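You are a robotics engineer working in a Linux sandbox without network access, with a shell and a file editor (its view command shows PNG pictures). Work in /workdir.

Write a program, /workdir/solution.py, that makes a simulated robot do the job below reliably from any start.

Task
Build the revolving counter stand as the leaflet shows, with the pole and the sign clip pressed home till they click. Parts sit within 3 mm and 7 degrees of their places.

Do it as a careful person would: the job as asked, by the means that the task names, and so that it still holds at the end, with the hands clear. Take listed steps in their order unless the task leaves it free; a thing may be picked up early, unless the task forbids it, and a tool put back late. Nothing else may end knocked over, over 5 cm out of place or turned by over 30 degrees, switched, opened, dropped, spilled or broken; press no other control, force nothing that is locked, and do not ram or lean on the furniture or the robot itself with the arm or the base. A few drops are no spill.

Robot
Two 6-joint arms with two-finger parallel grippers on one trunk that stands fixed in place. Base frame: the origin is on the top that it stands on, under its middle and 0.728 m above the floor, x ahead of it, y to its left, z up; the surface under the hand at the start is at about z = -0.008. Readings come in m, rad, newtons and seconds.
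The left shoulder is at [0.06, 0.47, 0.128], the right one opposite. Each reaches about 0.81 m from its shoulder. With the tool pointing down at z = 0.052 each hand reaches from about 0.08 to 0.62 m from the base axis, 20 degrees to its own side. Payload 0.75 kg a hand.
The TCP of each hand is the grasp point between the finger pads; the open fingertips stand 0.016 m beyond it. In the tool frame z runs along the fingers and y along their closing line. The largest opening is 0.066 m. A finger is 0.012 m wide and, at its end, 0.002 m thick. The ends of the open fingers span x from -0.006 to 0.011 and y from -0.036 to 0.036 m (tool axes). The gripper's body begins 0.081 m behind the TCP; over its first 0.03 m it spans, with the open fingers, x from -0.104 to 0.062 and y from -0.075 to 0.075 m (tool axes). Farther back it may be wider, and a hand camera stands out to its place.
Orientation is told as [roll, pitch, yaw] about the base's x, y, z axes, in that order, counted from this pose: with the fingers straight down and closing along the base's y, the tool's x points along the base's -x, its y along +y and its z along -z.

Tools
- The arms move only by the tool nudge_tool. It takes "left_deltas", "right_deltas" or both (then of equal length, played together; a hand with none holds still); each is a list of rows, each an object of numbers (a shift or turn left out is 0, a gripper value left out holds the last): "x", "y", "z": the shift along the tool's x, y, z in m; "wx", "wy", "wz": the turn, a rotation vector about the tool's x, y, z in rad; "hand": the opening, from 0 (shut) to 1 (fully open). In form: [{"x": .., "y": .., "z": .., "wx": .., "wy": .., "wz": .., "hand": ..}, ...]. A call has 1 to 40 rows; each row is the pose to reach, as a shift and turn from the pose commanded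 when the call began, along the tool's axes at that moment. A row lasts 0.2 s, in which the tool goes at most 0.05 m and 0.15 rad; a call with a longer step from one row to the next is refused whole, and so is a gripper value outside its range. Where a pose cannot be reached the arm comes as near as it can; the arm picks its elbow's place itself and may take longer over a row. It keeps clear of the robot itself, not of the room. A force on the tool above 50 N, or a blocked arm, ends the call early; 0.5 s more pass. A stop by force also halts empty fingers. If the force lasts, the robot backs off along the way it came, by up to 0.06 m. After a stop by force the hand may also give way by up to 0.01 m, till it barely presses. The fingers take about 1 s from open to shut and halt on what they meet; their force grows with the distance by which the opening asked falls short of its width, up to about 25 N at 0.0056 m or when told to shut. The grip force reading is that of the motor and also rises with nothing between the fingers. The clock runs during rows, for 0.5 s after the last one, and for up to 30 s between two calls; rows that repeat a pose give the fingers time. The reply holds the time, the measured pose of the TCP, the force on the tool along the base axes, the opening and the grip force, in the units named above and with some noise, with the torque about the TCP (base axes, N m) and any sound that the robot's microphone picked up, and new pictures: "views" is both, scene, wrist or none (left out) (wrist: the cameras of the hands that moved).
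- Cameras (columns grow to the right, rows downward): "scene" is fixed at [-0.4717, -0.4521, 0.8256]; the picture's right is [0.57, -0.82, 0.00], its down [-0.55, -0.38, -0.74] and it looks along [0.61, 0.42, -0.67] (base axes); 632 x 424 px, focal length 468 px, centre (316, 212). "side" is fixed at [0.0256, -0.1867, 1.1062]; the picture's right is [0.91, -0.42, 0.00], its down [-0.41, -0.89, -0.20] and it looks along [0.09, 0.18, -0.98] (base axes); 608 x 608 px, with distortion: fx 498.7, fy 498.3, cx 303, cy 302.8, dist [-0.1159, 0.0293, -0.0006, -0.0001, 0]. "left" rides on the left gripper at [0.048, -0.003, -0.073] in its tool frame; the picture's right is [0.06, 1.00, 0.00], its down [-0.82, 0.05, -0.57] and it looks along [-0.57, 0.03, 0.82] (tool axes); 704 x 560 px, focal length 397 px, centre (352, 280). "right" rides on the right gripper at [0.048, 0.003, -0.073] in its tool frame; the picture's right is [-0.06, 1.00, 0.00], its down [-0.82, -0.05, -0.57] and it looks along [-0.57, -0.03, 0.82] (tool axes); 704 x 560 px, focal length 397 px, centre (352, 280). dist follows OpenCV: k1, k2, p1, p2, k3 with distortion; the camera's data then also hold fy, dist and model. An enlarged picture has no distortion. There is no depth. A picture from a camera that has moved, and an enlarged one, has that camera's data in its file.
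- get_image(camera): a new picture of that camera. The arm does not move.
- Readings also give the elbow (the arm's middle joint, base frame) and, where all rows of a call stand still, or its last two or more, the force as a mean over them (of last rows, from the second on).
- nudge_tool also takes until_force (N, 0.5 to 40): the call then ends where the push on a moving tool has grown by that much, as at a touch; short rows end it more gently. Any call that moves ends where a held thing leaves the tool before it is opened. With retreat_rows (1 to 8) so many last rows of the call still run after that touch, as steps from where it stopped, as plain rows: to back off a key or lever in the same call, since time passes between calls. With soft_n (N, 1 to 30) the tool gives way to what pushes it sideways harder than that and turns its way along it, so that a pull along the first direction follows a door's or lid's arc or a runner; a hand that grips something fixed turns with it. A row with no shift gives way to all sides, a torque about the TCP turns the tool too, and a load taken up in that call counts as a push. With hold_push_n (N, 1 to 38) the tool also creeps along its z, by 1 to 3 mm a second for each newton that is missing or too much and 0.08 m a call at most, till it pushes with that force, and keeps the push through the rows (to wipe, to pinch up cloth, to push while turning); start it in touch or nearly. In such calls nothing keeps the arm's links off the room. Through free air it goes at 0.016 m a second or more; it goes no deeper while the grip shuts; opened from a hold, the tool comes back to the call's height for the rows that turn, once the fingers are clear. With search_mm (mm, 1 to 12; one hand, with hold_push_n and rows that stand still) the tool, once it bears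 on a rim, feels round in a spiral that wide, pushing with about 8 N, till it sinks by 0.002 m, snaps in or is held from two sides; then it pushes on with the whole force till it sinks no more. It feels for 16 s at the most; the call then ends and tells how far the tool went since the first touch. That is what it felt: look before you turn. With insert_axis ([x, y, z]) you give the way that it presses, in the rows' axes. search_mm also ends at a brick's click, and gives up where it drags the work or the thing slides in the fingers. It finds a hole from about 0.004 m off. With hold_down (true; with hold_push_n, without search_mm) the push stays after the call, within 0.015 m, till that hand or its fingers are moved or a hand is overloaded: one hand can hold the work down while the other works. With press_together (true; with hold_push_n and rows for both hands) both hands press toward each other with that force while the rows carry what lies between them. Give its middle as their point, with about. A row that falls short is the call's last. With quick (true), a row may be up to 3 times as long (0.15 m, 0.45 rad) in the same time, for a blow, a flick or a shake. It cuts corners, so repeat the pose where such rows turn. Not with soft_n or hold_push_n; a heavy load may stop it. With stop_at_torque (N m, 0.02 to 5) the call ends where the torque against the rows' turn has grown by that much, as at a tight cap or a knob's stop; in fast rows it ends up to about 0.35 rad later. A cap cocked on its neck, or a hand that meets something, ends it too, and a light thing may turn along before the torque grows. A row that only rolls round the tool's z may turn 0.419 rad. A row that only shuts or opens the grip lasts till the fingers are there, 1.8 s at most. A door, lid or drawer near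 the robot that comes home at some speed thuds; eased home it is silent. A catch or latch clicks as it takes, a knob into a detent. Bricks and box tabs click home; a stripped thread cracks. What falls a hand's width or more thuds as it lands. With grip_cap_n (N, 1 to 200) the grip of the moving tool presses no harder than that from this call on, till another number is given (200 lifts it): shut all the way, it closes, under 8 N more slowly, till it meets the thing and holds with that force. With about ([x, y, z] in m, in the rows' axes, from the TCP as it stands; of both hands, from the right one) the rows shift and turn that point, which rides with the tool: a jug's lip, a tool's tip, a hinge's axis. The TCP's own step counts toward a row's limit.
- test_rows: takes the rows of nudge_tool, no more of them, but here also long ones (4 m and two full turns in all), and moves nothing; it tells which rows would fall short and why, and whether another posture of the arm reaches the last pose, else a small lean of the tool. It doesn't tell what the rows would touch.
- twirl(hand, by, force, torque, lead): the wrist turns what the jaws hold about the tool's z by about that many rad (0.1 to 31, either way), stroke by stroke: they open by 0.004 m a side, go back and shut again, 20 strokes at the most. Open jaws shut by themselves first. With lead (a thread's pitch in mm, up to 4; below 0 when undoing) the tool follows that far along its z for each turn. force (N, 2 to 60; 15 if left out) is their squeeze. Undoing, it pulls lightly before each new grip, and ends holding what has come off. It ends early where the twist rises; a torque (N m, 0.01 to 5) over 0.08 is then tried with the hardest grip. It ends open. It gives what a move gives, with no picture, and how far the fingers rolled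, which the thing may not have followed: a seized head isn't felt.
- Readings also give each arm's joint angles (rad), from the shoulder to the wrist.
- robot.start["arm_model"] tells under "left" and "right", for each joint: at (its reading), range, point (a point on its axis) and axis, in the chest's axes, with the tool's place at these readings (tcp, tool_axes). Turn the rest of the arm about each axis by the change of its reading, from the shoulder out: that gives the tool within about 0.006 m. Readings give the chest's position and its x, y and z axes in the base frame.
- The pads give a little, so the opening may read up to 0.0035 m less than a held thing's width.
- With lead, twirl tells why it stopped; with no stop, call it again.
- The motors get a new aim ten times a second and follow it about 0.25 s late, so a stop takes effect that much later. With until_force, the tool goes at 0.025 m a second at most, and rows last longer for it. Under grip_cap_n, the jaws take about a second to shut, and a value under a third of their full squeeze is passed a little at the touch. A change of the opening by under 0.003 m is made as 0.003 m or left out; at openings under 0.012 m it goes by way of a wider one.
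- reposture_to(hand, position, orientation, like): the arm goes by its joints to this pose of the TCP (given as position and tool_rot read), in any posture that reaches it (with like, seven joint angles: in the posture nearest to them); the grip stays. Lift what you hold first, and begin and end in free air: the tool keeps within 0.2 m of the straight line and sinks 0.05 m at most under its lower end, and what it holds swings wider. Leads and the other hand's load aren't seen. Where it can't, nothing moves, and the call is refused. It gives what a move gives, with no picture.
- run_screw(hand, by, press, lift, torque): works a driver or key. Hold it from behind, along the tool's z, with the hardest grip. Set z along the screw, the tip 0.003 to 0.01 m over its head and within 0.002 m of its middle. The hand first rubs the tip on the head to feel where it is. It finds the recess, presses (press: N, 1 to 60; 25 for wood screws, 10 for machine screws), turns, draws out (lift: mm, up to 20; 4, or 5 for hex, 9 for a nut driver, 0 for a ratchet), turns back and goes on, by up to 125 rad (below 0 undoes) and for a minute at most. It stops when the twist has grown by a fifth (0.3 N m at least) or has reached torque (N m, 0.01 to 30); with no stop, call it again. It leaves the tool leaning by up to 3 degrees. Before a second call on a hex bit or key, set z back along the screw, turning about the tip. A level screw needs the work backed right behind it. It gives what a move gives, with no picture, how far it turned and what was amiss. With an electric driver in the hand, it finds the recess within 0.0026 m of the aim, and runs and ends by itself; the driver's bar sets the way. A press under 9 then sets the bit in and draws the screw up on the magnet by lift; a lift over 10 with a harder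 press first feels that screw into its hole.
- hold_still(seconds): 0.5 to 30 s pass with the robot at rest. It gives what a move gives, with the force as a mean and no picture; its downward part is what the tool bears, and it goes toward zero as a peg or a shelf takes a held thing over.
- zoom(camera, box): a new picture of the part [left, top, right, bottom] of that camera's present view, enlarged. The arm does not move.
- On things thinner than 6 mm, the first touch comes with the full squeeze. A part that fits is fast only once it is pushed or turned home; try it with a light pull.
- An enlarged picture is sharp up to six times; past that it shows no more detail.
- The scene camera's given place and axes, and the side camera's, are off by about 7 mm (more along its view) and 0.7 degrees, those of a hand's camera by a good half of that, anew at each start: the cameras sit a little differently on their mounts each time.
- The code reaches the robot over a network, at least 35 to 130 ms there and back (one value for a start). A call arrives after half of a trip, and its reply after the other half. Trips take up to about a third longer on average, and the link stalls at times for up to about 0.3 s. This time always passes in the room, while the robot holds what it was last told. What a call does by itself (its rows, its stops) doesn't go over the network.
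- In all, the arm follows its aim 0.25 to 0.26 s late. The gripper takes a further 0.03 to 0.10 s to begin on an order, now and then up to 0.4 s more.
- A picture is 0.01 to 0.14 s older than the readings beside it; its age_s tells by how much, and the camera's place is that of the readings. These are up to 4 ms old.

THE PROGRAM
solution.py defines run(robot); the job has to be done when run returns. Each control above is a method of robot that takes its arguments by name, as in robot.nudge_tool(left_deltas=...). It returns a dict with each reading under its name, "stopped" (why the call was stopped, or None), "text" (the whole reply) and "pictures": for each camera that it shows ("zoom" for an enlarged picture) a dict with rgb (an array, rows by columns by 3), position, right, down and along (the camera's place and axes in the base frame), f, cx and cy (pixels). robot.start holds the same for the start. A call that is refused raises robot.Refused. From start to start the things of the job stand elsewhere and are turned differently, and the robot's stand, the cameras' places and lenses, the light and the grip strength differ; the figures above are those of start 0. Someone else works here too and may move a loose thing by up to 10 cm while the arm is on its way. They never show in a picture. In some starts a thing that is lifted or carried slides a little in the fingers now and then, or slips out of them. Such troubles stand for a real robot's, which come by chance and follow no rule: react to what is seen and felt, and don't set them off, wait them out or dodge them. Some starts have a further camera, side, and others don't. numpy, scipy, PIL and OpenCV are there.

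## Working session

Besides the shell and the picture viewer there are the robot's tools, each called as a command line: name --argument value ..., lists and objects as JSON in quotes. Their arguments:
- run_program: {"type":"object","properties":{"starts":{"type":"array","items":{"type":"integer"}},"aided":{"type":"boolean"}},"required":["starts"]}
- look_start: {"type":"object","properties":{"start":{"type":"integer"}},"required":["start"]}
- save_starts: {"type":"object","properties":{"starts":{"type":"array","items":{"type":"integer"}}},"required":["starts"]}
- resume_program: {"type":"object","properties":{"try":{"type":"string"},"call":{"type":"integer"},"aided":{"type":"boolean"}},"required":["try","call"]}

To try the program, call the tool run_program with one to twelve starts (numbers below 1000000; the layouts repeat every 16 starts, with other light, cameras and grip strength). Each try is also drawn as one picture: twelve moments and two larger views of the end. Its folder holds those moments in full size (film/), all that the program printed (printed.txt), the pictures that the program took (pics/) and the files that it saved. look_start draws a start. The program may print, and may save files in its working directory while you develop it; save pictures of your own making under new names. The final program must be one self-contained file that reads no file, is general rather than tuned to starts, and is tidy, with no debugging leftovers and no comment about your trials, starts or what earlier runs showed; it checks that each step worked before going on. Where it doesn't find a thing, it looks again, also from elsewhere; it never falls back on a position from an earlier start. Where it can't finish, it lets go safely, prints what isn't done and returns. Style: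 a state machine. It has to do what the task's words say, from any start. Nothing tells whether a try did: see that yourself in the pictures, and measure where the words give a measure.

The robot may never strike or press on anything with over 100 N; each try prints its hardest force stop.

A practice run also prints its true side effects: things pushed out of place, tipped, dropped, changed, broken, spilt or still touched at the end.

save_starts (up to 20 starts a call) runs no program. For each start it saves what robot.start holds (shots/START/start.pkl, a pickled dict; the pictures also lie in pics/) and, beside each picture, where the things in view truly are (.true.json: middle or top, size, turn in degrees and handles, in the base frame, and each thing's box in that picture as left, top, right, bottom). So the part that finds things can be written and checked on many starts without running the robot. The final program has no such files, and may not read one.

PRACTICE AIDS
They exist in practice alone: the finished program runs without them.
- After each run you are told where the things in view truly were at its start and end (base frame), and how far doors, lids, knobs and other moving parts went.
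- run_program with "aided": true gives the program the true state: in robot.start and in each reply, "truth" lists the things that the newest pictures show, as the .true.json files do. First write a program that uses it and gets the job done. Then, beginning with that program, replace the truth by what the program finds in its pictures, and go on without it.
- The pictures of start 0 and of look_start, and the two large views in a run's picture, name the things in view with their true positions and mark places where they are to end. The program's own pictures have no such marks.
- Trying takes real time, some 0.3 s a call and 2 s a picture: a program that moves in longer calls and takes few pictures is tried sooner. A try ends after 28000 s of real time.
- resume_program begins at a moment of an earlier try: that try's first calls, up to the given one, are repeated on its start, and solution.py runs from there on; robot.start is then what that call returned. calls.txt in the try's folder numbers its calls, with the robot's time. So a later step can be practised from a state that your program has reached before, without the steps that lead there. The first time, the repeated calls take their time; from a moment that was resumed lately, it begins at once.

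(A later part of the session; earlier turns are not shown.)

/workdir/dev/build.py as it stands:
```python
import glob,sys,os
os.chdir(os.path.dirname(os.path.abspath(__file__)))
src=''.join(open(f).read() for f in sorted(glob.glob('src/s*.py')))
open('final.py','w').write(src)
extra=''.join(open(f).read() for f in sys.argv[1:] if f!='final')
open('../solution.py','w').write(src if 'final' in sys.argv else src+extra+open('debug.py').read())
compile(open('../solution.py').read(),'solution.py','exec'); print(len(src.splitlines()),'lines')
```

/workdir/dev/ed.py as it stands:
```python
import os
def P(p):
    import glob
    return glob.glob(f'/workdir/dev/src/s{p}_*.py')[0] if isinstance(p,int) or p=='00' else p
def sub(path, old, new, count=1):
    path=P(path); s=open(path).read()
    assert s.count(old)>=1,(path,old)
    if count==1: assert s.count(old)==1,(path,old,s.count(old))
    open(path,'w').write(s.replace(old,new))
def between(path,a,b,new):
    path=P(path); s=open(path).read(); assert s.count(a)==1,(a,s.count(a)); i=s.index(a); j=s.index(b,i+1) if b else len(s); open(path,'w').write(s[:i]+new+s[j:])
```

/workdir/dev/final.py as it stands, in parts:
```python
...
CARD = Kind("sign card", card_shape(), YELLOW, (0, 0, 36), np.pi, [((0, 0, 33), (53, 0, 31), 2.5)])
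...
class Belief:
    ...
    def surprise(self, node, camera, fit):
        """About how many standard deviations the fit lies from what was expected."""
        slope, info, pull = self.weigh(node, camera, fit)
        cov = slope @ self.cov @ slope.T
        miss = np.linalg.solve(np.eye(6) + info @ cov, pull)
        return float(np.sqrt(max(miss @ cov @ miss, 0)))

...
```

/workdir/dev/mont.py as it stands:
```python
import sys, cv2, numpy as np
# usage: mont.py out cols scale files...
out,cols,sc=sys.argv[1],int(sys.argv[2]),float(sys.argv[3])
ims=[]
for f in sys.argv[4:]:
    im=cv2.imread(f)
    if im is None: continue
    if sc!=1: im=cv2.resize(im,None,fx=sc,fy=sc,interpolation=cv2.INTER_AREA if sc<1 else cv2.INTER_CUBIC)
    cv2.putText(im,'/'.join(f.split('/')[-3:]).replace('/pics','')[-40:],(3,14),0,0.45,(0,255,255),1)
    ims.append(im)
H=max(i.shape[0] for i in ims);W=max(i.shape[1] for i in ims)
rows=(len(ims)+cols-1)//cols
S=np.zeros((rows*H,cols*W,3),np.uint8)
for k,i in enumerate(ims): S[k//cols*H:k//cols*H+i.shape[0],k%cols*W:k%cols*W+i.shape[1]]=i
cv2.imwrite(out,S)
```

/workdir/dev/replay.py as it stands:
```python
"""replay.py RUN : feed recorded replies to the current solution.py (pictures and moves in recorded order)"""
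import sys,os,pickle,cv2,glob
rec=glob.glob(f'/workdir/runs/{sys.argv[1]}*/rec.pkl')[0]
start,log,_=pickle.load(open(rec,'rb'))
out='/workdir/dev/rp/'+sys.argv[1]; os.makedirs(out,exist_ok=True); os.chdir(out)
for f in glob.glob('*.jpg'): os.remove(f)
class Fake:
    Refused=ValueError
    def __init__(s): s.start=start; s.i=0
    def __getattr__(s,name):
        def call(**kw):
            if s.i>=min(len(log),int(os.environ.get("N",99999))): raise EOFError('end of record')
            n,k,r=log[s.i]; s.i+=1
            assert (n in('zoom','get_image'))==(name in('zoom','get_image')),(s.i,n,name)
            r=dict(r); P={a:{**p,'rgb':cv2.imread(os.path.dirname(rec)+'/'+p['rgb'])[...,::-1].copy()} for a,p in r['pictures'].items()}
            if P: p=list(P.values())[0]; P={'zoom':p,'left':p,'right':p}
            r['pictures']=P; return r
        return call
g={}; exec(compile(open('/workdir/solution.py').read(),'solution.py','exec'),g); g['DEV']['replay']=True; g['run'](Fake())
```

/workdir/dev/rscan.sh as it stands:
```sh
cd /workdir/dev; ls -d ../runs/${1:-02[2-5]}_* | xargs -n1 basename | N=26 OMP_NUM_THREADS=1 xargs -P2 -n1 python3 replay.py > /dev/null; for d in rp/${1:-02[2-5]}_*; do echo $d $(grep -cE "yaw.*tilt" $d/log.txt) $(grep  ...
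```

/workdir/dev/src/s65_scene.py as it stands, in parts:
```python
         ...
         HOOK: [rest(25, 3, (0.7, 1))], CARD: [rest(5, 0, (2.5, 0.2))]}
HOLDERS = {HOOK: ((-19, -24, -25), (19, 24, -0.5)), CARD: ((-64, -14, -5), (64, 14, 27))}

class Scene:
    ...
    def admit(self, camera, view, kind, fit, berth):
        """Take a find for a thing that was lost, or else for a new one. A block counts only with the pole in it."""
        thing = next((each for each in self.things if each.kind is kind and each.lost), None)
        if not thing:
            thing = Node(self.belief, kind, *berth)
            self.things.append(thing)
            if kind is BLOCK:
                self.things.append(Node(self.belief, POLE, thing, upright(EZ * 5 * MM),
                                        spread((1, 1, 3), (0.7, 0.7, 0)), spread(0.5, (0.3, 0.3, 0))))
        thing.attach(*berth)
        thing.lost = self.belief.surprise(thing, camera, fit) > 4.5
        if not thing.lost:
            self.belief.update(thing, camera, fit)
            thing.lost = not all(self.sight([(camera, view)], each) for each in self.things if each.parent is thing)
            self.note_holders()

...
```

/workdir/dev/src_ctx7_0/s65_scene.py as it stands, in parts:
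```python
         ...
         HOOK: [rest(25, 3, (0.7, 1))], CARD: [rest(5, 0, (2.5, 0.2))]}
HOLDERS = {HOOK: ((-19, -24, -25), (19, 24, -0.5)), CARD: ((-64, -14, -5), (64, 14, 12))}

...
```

```bash
cd /workdir/dev && python3 - <<'EOF'
from ed import *
sub(65, "CARD: ((-64, -14, -5), (64, 14, 27))", "CARD: ((-64, -14, -5), (64, 14, 12))")
sub(65, "thing.lost = self.belief.surprise(thing, camera, fit) > 4.5", "thing.lost = self.belief.surprise(thing, camera, fit) > (6 if kind is CARD else 4.5)")
EOF
python3 build.py; bash rscan.sh | grep -E "find|59|68"; for r in 023_start44 023_start47 024_start52 025_start41 025_start60 025_start65; do grep -E "yaw.*tilt" rp/$r/log.txt | cut -c7-19 | sort | tr '\n' ' '; echo; done; R=rp/025_start60; python3 mont.py m.png 3 0.75 $R/v003.jpg $R/v004.jpg $R/v006.jpg $R/p003.jpg $R/p004.jpg $R/p006.jpg
```

```text
2074 lines
rp/023_start44 10 find v003 r sign card share 0.93 n 193 surprise 2.2 m w 84.5 tilt [2.6 0.3] off [-4.4 -0.5 -1.2]
rp/023_start45 11 v003 r sign card share 0.94 n 159 surprise 2.5 m w 84.9 tilt [2.9 0.3] off [ 0.4 -2.8 -6.1]
rp/023_start47 10 find v003 r sign card share 0.91 n 193 surprise 3.4 m w 93.6 tilt [-5.2 -0.4] off [ 5.4 -4.9 -4.4]
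rp/024_start52 10 find v005 r sign card share 0.90 n 166 surprise 3.3 m w 92.9 tilt [-2. 0.2] off [-6.1 5.4 -1.9]
rp/024_start59 11 v005 r sign card share 0.94 n 172 surprise 5.3 m w 94.6 tilt [-8.8 0. ] off [ 8.3 10.2 -1.3]
rp/025_start41 10 find v005 r sign card share 0.82 n 178 surprise 3.2 m w 94.3 tilt [-3.8 -0.3] off [ 8. 0.2 -2.1]
rp/025_start60 10 find v003 r sign card share 0.96 n 155 surprise 2.0 m w 84.4 tilt [ 2.7 -0.1] off [-1.1 -1.4 -3.2]
rp/025_start65 10 find v005 r sign card share 0.87 n 172 surprise 3.7 m w 96.2 tilt [-2.3 -0.3] off [ 1.9 1.4 -1. ]
rp/025_start68 11 v005 r sign card share 0.90 n 172 surprise 4.7 m w 92.8 tilt [-1.9 0.2] off [-5.9 5.8 0.3]
foot          hook          hook          hook          hook          hub           pole          pole's block  sign card     sign clip     
foot          hook          hook          hook          hook          hub           pole          pole's block  sign card     sign clip     
bearing ring  foot          hook          hook          hook          hub           pole          pole's block  sign card     sign clip     
bearing ring  foot          hook          hook          hook          hub           pole          pole's block  sign card     sign clip     
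bearing ring  foot          hook          hook          hook          hub           pole          pole's block  sign card     sign clip     
bearing ring  foot          hook          hook          hook          hub           pole          pole's block  sign card     sign clip     
```

View /workdir/dev/m.png

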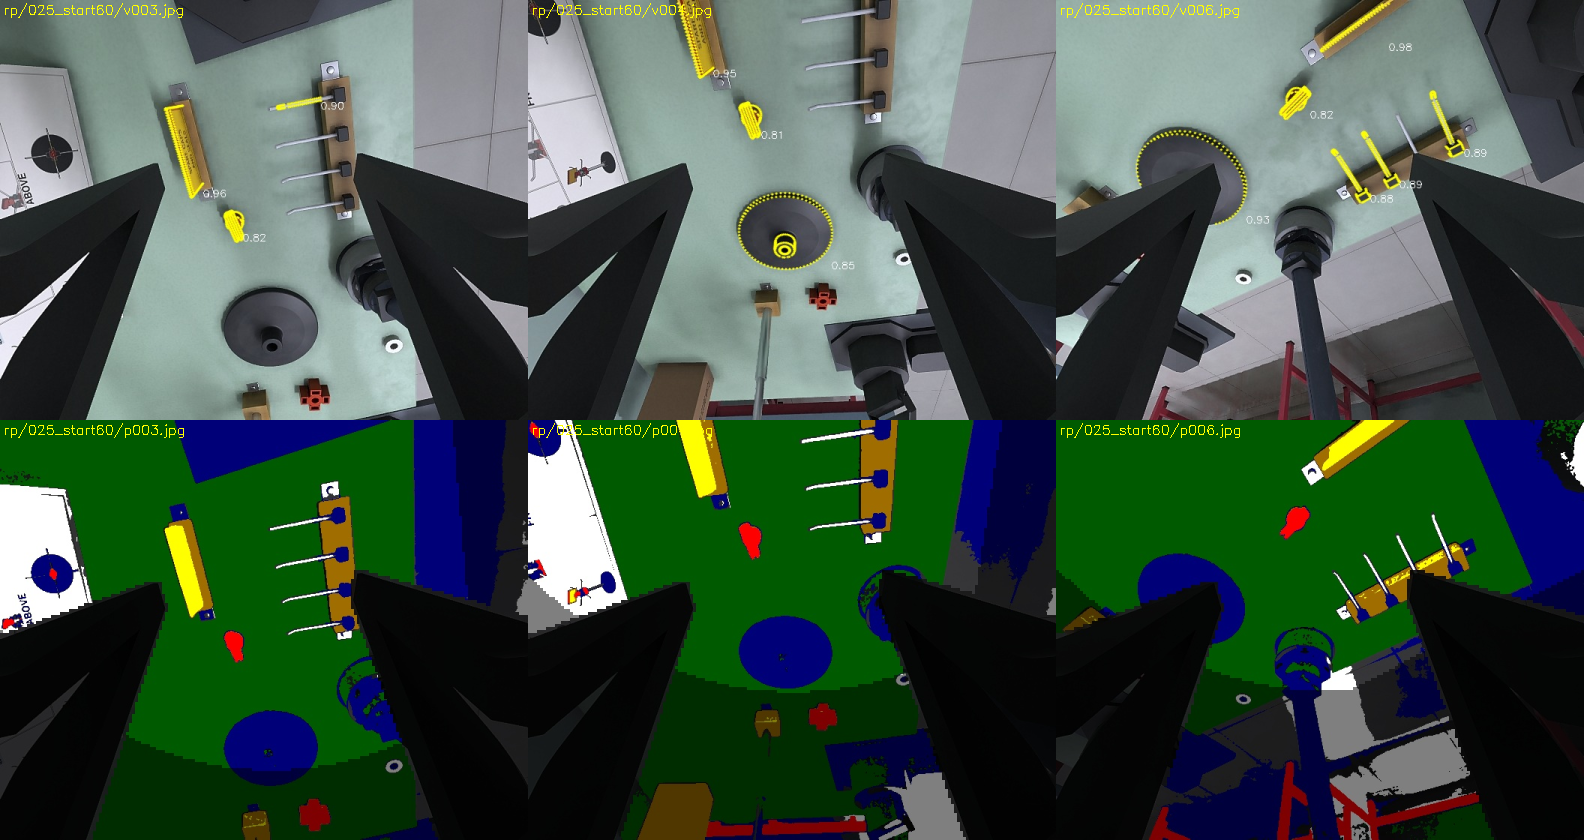

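```bash
cd /workdir/dev && ls; wc -l src/*.py; ls /workdir/runs | tail -15
```

```text
__pycache__
a1.py
a2.py
a3.py
a4.py
a5.py
a6.py
base0.py
build.py
c1.py
c2.py
cal2_tail.py
cal_left.pkl
debug.py
dims.py
e1.py
e10.py
e11.py
e12.py
e2.py
e3.py
e4.py
e5.py
e7.py
e8.py
e9.py
ed.py
end.py
f1.py
f2.py
f3.py
f4.py
f5.py
final.py
g1.py
g2.py
g3.py
h1.py
h2.py
h3.py
hook_tail.py
k1.py
kin.py
lg.sh
m.png
m2.png
mont.py
plan.py
rall.sh
replay.py
rp
rscan.sh
scan.py
sheet.py
sheet_scene.png
sheet_side.png
sing_tail.py
sl.py
sm.py
src
src_ctx4_0
src_ctx5_0
src_ctx6_0
src_ctx6_1
src_ctx7_0
stock.py
stock2.py
stock3.py
t1.py
t2.py
t3.py
t4.py
t5.py
t6.py
t7.py
tail1.py
th.py
   109 src/s00_head.py
   128 src/s10_shape.py
   152 src/s20_parts.py
   202 src/s30_vision.py
    85 src/s40_chain.py
   136 src/s50_belief.py
   223 src/s55_arm.py
    81 src/s60_plan.py
   324 src/s65_scene.py
    73 src/s68_grips.py
   561 src/s70_job.py
  2074 total
024_start56
024_start58
024_start59
025_start39
025_start41
025_start57
025_start60
025_start61
025_start62
025_start63
025_start64
025_start65
025_start66
025_start67
025_start68
```

```bash
cd /workdir/dev && python3 build.py && time python3 plan.py 0 2>&1 | tail -40
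```

```text
2074 lines
0 po:l3(1) ri:l22(2) hu:l22(4) ho:r32(4) turn20 ho:r32(4) ho:r32(4) ho:r32(4) cl:r40(3) ca:r48(4)  3s
1 po:l3(1) ri:l22(2) hu:l22(3) ho:r32(4) turn32 ho:r32(4) ho:r32(4) ho:r32(4) cl:r55-(4) ca:r48(4)  3s
2 po:l3(1) ri:l22(2) hu:l22(4) ho:r32(3) turn32 ho:r32(4) ho:r32(4) ho:r32(4) cl:r55-(5) ca:r48(4)  3s
3 po:l3(1) ri:l12(3) hu:l22(3) ho:r40(4) turn42 ho:r40(4) ho:r40(5) ho:r40(5) cl:r55-(4) ca:r55(4)  3s
4 po:l3(1) ri:l22(2) hu:l22(4) ho:r32(3) turn20 ho:r32(3) ho:r32(4) ho:r32(4) cl:r55-(4) ca:r48(4)  3s
5 po:l3(1) ri:l22(2) hu:l22(4) ho:r32(3) turn20 ho:r32(4) ho:r32(4) ho:r32(4) cl:r40(3) ca:r30(4)  2s
6 po:l3(1) ri:l22(2) hu:l22(3) ho:r32(4) turn32 ho:r32(4) ho:r32(4) ho:r32(4) cl:r55-(4) ca:r55(3)  3s
7 po:l3(1) ri:l22(2) hu:l22(3) ho:r32(4) turn32 ho:r32(4) ho:r32(4) ho:r32(4) cl:l40(2) ca:r40(5)  3s
8 po:l10(2) ri:l22(2) hu:l22(3) ho:r32(3) turn20 ho:r32(4) ho:r32(4) ho:r32(4) cl:r32(5) ca:r55(3)  3s
9 po:l3(1) ri:l22(2) hu:l22(4) ho:r32(4) turn32 ho:r32(4) ho:r32(4) ho:r32(4) cl:r24(13)STAGE[ 0.22 -0.08]2s cl:r40(3) ca:r55(3)  5s
10 po:l10(2) ri:l22(2) hu:l22(4) ho:r32(3) turn20 ho:r32(4) ho:r32(4) ho:r32(4) cl:r40(4) ca:r48(4)  3s
11 po:l3(1) ri:l22(2) hu:l22(3) ho:r32(3) turn32 ho:r32(4) ho:r32(4) ho:r32(4) cl:r55-(4) ca:r55(3)  3s
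12 po:l3(1) ri:l22(2) hu:l22(2) ho:r32(3) turn32 ho:r32(3) ho:r32(4) ho:r32(4) cl:r40(4) ca:r40(5)  3s
13 po:l3(1) ri:l22(2) hu:l22(6) ho:r32(3) turn20 ho:r32(4) ho:r32(4) ho:r32(4) cl:r40(3) ca:r30(5)  2s
14 po:l3(1) ri:l22(2) hu:l22(6) ho:r32(4) turn32 ho:r32(4) ho:r32(4) ho:r32(4) cl:r40(4) ca:r55(5)  2s
15 po:l3(1) ri:l22(2) hu:l22(2) ho:r32(4) turn32 ho:r32(4) ho:r32(4) ho:r32(4) cl:r55-(4) ca:r48(4)  3s
real	0m45.839s
user	0m45.889s
sys	0m0.115s
```

```bash
cd /workdir/dev && cat src/s00_head.py src/s10_shape.py src/s20_parts.py
```

```text
"""Build the revolving counter stand: pole, bearing ring, hub, four hooks, sign clip and sign card."""

from collections import namedtuple
from itertools import product

import cv2
import numpy as np
from scipy.spatial.transform import Rotation

MM = 0.001
DEG = np.pi / 180
EX, EY, EZ = np.eye(3)
TOOL_DOWN = np.diag([-1.0, 1.0, -1.0])


# ---------------------------------------------------------------- geometry

def unit(v):
    return v / (np.linalg.norm(v, axis=-1, keepdims=True) + 1e-12)


def rot(vector):
    return cv2.Rodrigues(np.asarray(vector, float))[0]


def rotvec(matrix):
    return Rotation.from_matrix(matrix).as_rotvec()


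def frame(rotation=None, position=(0, 0, 0)):
    pose = np.eye(4)
    if rotation is not None:
        pose[:3, :3] = rotation
    pose[:3, 3] = position
    return pose


def upright(position, yaw=0.0):
    return frame(rot(EZ * yaw), position)


def inv(pose):
    return frame(pose[:3, :3].T, -pose[:3, :3].T @ pose[:3, 3])


def apply(pose, points):
    return np.asarray(points) @ pose[:3, :3].T + pose[:3, 3]


def shifted(pose, shift):
    return frame(pose[:3, :3], pose[:3, 3] + shift)


def stepped(pose, step):
    """The pose shifted by step[:3] and turned about its own origin by step[3:], both in the parent's axes."""
    return frame(rot(step[3:6]) @ pose[:3, :3], pose[:3, 3] + step[:3])


def gap(pose, origin):
    """The step that takes origin to pose."""
    return np.r_[pose[:3, 3] - origin[:3, 3], rotvec(pose[:3, :3] @ origin[:3, :3].T)]


def wrap(angle, period=2 * np.pi):
    return (angle + period / 2) % period - period / 2


def heading(vector):
    return float(np.arctan2(vector[1], vector[0]))


def flat(angle):
    return np.array([np.cos(angle), np.sin(angle), 0.0])


def angle_between(a, b):
    return float(np.arctan2(np.linalg.norm(np.cross(a, b)), np.dot(a, b)))


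def turn_onto(a, b):
    """The smallest rotation that takes direction a to direction b."""
    return rot(unit(np.cross(a, b)) * angle_between(a, b))


def tool_axes(azimuth, tilt):
    """Fingers closing level, pointing down and leaning by tilt toward the azimuth."""
    return rot(EZ * azimuth) @ rot(-EY * tilt) @ TOOL_DOWN


def spread(shift, turn):
    """A covariance of a step from its standard deviations in millimetres and degrees."""
    return np.diag(np.r_[np.ones(3) * shift * MM, np.ones(3) * turn * DEG] ** 2)


def turned_spread(cov, rotation):
    both = np.kron(np.eye(2), rotation)
    return both @ cov @ both.T


def carried_spread(cov, offset):
    """The covariance of the step at an offset from the point that it is given for."""
    lever = np.eye(6)
    lever[:3, 3:] = np.cross(np.eye(3), offset).T
    return lever @ cov @ lever.T


def gauge(axes, shift, turn):
    """The matrix that measures a step in units of tolerances, given in millimetres and degrees along the axes."""
    return np.kron(np.eye(2), axes.T) / np.r_[np.ones(3) * shift * MM, np.ones(3) * turn * DEG][:, None]


# ---------------------------------------------------------------- shapes as edge models

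PLAIN, RED, WHITE, DARK, YELLOW, WOOD, METAL = range(7)


class Shape:
    """Sampled edges with rounded corners, and the convex solids that can hide them. Built in millimetres."""

    def __init__(self):
        self.samples = np.zeros((0, 16))
        self.solids, self.screens = [], []

    def add(self, centres, tangent, first, second, radius, side, colour, weight):
        block = np.zeros((len(centres), 16))
        block[:, 0:3], block[:, 3:6], block[:, 6:9], block[:, 9:12] = centres * MM, tangent, first, second
        block[:, 12:] = radius * MM, side, colour, weight
        self.samples = np.vstack([self.samples, block])

    @staticmethod
    def stations(a, b, pitch):
        a, b = np.array(a, float), np.array(b, float)
        count = max(2, int(np.linalg.norm(b - a) / pitch))
        return a + np.outer((np.arange(count) + 0.5) / count, b - a), unit(b - a)

    def edge(self, a, b, first, second, fillet, colour, pitch=2.0, weight=1.0):
        """A straight edge between two faces with the given outward normals."""
        centres, tangent = self.stations(a, b, pitch)
        centres = centres - fillet * (first + second) / (1 + first @ second)
        self.add(centres, tangent, first, second, fillet, 0, colour, weight)

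    def circle(self, radius, z, first, second, fillet, colour, count=36, weight=1.0):
        """A round edge about z between two faces whose normals are given as (outward, upward)."""
        angle = (np.arange(count) + 0.5) * 2 * np.pi / count
        out = np.c_[np.cos(angle), np.sin(angle), np.zeros(count)]
        first, second = unit(out * first[0] + EZ * first[1]), unit(out * second[0] + EZ * second[1])
        centres = out * radius + EZ * z - fillet * (first + second) / (1 + first[0] @ second[0])
        self.add(centres, np.cross(EZ, out), first, second, fillet, 0, colour, weight)

    def rod(self, a, b, radius, colour, pitch=2.0, weight=1.0):
        centres, tangent = self.stations(a, b, pitch)
        for side in (-1, 1):
            self.add(centres, tangent, 0, 0, radius, side, colour, weight)
        self.prism(a, b, radius)

    def prism(self, a, b, radius):
        a, b = np.array(a, float), np.array(b, float)
        axis = unit(b - a)
        across = unit(np.cross(axis, [0.3, 0.9, 0.1]))
        normals = np.array([rot(axis * k * np.pi / 6) @ across for k in range(12)])
        offsets = np.r_[normals @ a + radius * 0.96 - 0.15, axis @ b - 0.25, -axis @ a - 0.25]
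        self.solids.append((np.vstack([normals, axis, -axis]), offsets * MM))

    def block(self, low, high, inset=0.0):
        self.solids.append((np.vstack([np.eye(3), -np.eye(3)]), (np.r_[high, -np.array(low, float)] - inset) * MM))

    def box(self, low, high, fillet, colour, pitch=2.0, skip=(), weight=1.0):
        """A box; skip names faces, as (axis, sign), whose edges do not show."""
        bounds = {-1: np.array(low, float), 1: np.array(high, float)}
        for k in range(3):
            i, j = (k + 1) % 3, (k + 2) % 3
            for si in (-1, 1):
                for sj in (-1, 1):
                    if (i, si) in skip or (j, sj) in skip:
                        continue
                    a = np.zeros(3)
                    a[i], a[j] = bounds[si][i], bounds[sj][j]
                    b = a.copy()
                    a[k], b[k] = low[k] + fillet, high[k] - fillet
                    if b[k] - a[k] > 2.0:
                        self.edge(a, b, np.eye(3)[i] * si, np.eye(3)[j] * sj, fillet, colour, pitch, weight)
        self.block(low, high, 0.2 + 0.35 * fillet)

    def mouth(self, low, high, z, fillet, colour, pitch=2.0):
        """The rim of a rectangular hole in a face that looks up."""
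        (x0, y0), (x1, y1) = low, high
        for a, b, inward in (((x0, y0 + 1), (x0, y1 - 1), EX), ((x1, y0 + 1), (x1, y1 - 1), -EX),
                             ((x0 + 1, y0), (x1 - 1, y0), EY), ((x0 + 1, y1), (x1 - 1, y1), -EY)):
            self.edge((*a, z), (*b, z), EZ, inward, fillet, colour, pitch)

    def join(self, other, pose=np.eye(4)):
        """Add another shape at a pose whose position is in metres at nominal size."""
        block = other.samples.copy()
        block[:, 0:3] = apply(pose, block[:, 0:3])
        for k in (3, 6, 9):
            block[:, k:k + 3] = block[:, k:k + 3] @ pose[:3, :3].T
        self.samples = np.vstack([self.samples, block])
        self.solids += moved_solids(other.solids, pose)
        return self

    def outline(self, eye):
        """Points, tangents and outward normals of the edges seen from eye, which are on, and which are rims."""
        s = self.samples
        centre, tangent, first, second, radius, side = s[:, :3], s[:, 3:6], s[:, 6:9], s[:, 9:12], s[:, 12], s[:, 13]
        ray = centre - eye
        square = ray - tangent * np.sum(ray * tangent, 1, keepdims=True)
        sine = np.minimum(radius / (np.linalg.norm(square, axis=1) + 1e-9), 0.9)[:, None]
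        square = unit(square)
        across = np.cross(tangent, square)
        sign = np.where(side != 0, side, np.sign(np.sum(across * (first + second), 1)))[:, None]
        grazing = sign * across * np.sqrt(1 - sine ** 2) - sine * square
        facing = np.c_[-np.sum(first * square, 1), -np.sum(second * square, 1)]
        rim = (side != 0) | (facing.min(1) < 0.08)
        on = ((side != 0) | (facing.max(1) > 0.02)) & (np.abs(np.sum(unit(ray) * tangent, 1)) < 0.985)
        normal = np.where(rim[:, None], grazing, unit(first + second))
        return centre + normal * radius[:, None], tangent, normal, on, rim


def moved_solids(solids, pose, scale=1.0):
    result = []
    for normals, offsets in solids:
        normals = normals @ pose[:3, :3].T
        result.append((normals, offsets * scale + normals @ pose[:3, 3]))
    return result


def hidden(points, eye, solids):
    """Which points have one of the convex solids between them and the eye."""
    result = np.zeros(len(points), bool)
    for normals, offsets in solids:
        room = offsets - points @ normals.T
        rate = (eye - points) @ normals.T
        reach = room / np.where(np.abs(rate) < 1e-12, 1e-12, rate)
        enter = np.where(rate < 0, reach, 0).max(1)
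        leave = np.where(rate >= 0, reach, 1).min(1)
        result |= np.maximum(enter, 0) < np.minimum(leave, 1)
    return result


# ---------------------------------------------------------------- the parts, in millimetres at nominal size

UP, DOWN, OUT, IN = (0, 1), (0, -1), (1, 0), (-1, 0)
BOSS_TOP, SPIGOT, SHOULDER, POLE_TOP = 50.0, 32.0, 170.0, 250.0
RING_HEIGHT, HUB_HEIGHT, POCKET, TANG = 12.0, 26.0, 21.2, 17.8
CLIP_BORE, SLOT_FLOOR, CLIP_TOP = 16.0, 22.4, 37.2
CARD_HEIGHT, STRIPE = 66.0, 58.0


def foot_shape():
    shape = Shape()
    shape.circle(85, 11, (0.2, 1), OUT, 2, DARK, 72)
    shape.circle(85, 0, DOWN, OUT, 0, DARK, 72)
    shape.prism((0, 0, 0), (0, 0, 11), 85)
    shape.circle(8.6, BOSS_TOP, UP, IN, 0, PLAIN, 48)
    shape.circle(17.2, BOSS_TOP, UP, OUT, 1.2, PLAIN, 36, 0.6)
    shape.circle(17.3, 28, OUT, (0.3, 1), 0, PLAIN, 36, 0.4)
    shape.rod((0, 0, 28), (0, 0, BOSS_TOP), 17.2, PLAIN)
    return shape


def pole_shape():
    shape = Shape()
    shape.rod((0, 0, 2.5), (0, 0, SPIGOT), 8, METAL)
    shape.rod((0, 0, SPIGOT), (0, 0, SHOULDER), 10, PLAIN, 5, 0.5)
    shape.rod((0, 0, SHOULDER), (0, 0, POLE_TOP - 2.5), 7, PLAIN, 3, 0.7)
    shape.circle(8, 2.2, (1, -0.8), OUT, 0, METAL, 36)
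    shape.circle(10, SPIGOT, DOWN, OUT, 0, METAL, 36, 0.5)
    shape.circle(10, SHOULDER, UP, OUT, 0, PLAIN, 36)
    shape.circle(5.2, POLE_TOP, UP, (1, 0.6), 0, PLAIN, 36)
    return shape


def ring_shape():
    shape = Shape()
    shape.circle(16, RING_HEIGHT, UP, OUT, 0, WHITE)
    shape.circle(16, 0, DOWN, OUT, 0, WHITE)
    shape.circle(7.45, RING_HEIGHT, UP, IN, 0, WHITE, 24)
    shape.rod((0, 0, 0), (0, 0, RING_HEIGHT), 16, WHITE)
    return shape


def hub_shape():
    shape, pocket = Shape(), Shape()
    shape.circle(7.45, HUB_HEIGHT, UP, IN, 0, RED, 24)
    shape.prism((0, 0, 0), (0, 0, HUB_HEIGHT), 15)
    pocket.box((12, -10.4, 0), (28.5, 10.4, HUB_HEIGHT), 0.75, RED, skip=[(0, -1)])
    pocket.mouth((16.8, -7.43), (25.55, 7.43), HUB_HEIGHT, 0.75, RED)
    for k in range(4):
        shape.join(pocket, upright((0, 0, 0), k * np.pi / 2))
    return shape


def hook_shape():
    shape, cap = Shape(), Shape()
    bend, tip = np.array([79, 0, 9.4]), np.array([90.2, 0, 19.4])
    shape.box((-7.05, -9, 0), (7.05, 9, 18), 1.5, DARK)
    shape.box((-3.95, -6.95, -TANG), (3.95, 6.95, 0), 0.9, DARK, skip=[(2, 1)])
    shape.rod((8, 0, 9.4), bend - 2 * EX, 2.22, WHITE, 3)
    shape.rod(bend + 2 * unit(tip - bend), tip, 2.22, WHITE, 1.5)
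    cap.circle(2.22, 0, UP, OUT, 0, WHITE, 12)
    return shape.join(cap, frame(turn_onto(EZ, tip - bend), tip * MM))


def clip_shape():
    shape = Shape()
    shape.circle(12.42, 20.3, UP, OUT, 1.5, RED)
    shape.circle(12.42, 0, DOWN, OUT, 0, RED)
    shape.circle(8.3, 0, DOWN, (-1, -1), 0, RED)
    shape.rod((0, 0, 0), (0, 0, 20.3), 12.42, RED)
    shape.box((-22, -5.5, 19.6), (22, 5.5, CLIP_TOP), 0.8, RED, skip=[(2, 1)])
    shape.solids.pop()
    shape.block((-22, -5.5, 19.6), (22, 5.5, SLOT_FLOOR), 0.45)
    for low, high in ((1.52, 5.5), (-5.5, -1.52)):
        cheek = Shape()
        cheek.box((-22, low, SLOT_FLOOR), (22, high, CLIP_TOP), 0.8, RED, skip=[(2, -1)])
        cheek.samples = cheek.samples[(np.abs(cheek.samples[:, 5]) < 0.5) | (np.abs(cheek.samples[:, 1]) < 3.5 * MM)]
        shape.join(cheek)
    return shape


def card_shape():
    shape = Shape()
    shape.box((-55, -1.26, 0), (55, 1.26, CARD_HEIGHT), 0.1, YELLOW, 3)
    shape.samples[shape.samples[:, 2] > STRIPE * MM, 14] = PLAIN
    for side in (-1, 1):
        shape.edge((-53, side * 1.26, STRIPE), (53, side * 1.26, STRIPE), EY * side, EY * side, 0, PLAIN, 3)
        for z, face in ((0, -EZ), (CARD_HEIGHT, EZ)):
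            shape.edge((side * 55, -0.6, z), (side * 55, 0.6, z), EX * side, face, 0, YELLOW, 0.4, 0.7)
    return shape


def block_shape():
    shape = Shape()
    shape.box((-24, -24, 0), (24, 24, 35), 0.8, WOOD)
    return shape


def finger_shape(opening):
    """The edges of both fingers that the hand's own camera sees against the room, and the fingers' bulk."""
    shape = Shape()
    for side in (-1, 1):
        inner = opening / MM / 2 + 0.15

        def corner(near, outer, back):
            return np.array([8.38 + 0.205 * back if near else -1.52 - 0.352 * back,
                             side * (inner + (1.84 + 0.425 * back if outer else 0.095 * back)), 16 - back])

        faces = np.array([[0, -side, -0.095], [0, side, 0.425], [1, 0, 0.205], [-1, 0, 0.352], [0, 0, 1]])
        inward, outward, near, far, _ = unit(faces)
        shape.edge(corner(1, 1, 0.5), corner(1, 1, 30), near, outward, 0, DARK, 1)
        shape.edge(corner(0, 0, 0.5), corner(0, 0, 40), far, inward, 0, DARK, 1.5)
        shape.edge(corner(0, 0, 0), corner(1, 0, 0), EZ, inward, 0, DARK, 0.7)
        shape.screens.append((faces, (np.sum(faces * [corner(0, 0, 0), corner(0, 1, 0), corner(1, 0, 0),
                                                      corner(0, 0, 0), corner(0, 0, 0)], 1) + 0.8) * MM))
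        carrier = Shape()
        carrier.block((-25, min(side * (inner + 9), side * (inner + 75)), -90),
                      (19, max(side * (inner + 9), side * (inner + 75)), -38))
        carrier.block((-104, min(0, side * 75), -200), (62, max(0, side * 75), -84))
        shape.screens += carrier.solids
    return shape


class Kind:
    """What is known of one sort of thing.

    paint, mark: the colour to look for, and the point in the middle of that colour
    period: the turn about its z after which it looks the same, 0 for any turn
    bulk: rounded boxes that enclose it, as (centre, half sizes, radius)
    """

    def __init__(self, name, shape, paint, mark, period, bulk):
        self.name, self.shape, self.paint, self.mark, self.period = name, shape, paint, np.array(mark) * MM, period
        self.bulk = [(np.array(centre) * MM, np.array(half) * MM, radius * MM) for centre, half, radius in bulk]
        self.size = np.linalg.norm(np.ptp(shape.samples[:, :3], axis=0))


FOOT = Kind("foot", foot_shape(), DARK, (0, 0, 18), 0,
            [((0, 0, 0), (72, 30, 0), 14), ((0, 0, 0), (30, 72, 0), 14), ((0, 0, 0), (55, 55, 0), 14),
             ((0, 0, 12), (25, 25, 0), 14), ((0, 0, 30), (0, 0, 8), 19)])
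POLE = Kind("pole", pole_shape(), PLAIN, (0, 0, 125), 0, [((0, 0, 125), (0, 0, 116), 10)])
RING = Kind("bearing ring", ring_shape(), WHITE, (0, 0, 9), 0, [((0, 0, 6), (9, 9, 0), 7)])
HUB = Kind("hub", hub_shape(), RED, (0, 0, 18), np.pi / 2,
           [((0, 0, 13), (25, 7, 9), 4), ((0, 0, 13), (7, 25, 9), 4)])
HOOK = Kind("hook", hook_shape(), WHITE, (49, 0, 10), 2 * np.pi,
            [((0, 0, 0), (3, 5, 14), 4), ((43, 0, 9.4), (36, 0, 0), 3), ((85, 0, 15), (3, 0, 3), 4)])
CLIP = Kind("sign clip", clip_shape(), RED, (0, 0, 24), np.pi,
            [((0, 0, 10), (5, 5, 3), 8), ((0, 0, 28), (18, 1, 5), 5)])
CARD = Kind("sign card", card_shape(), YELLOW, (0, 0, 36), np.pi, [((0, 0, 33), (53, 0, 31), 2.5)])
BLOCK = Kind("pole's block", block_shape(), WOOD, (0, 0, 27), np.pi / 2, [((0, 0, 17), (23, 23, 17), 2)])
```

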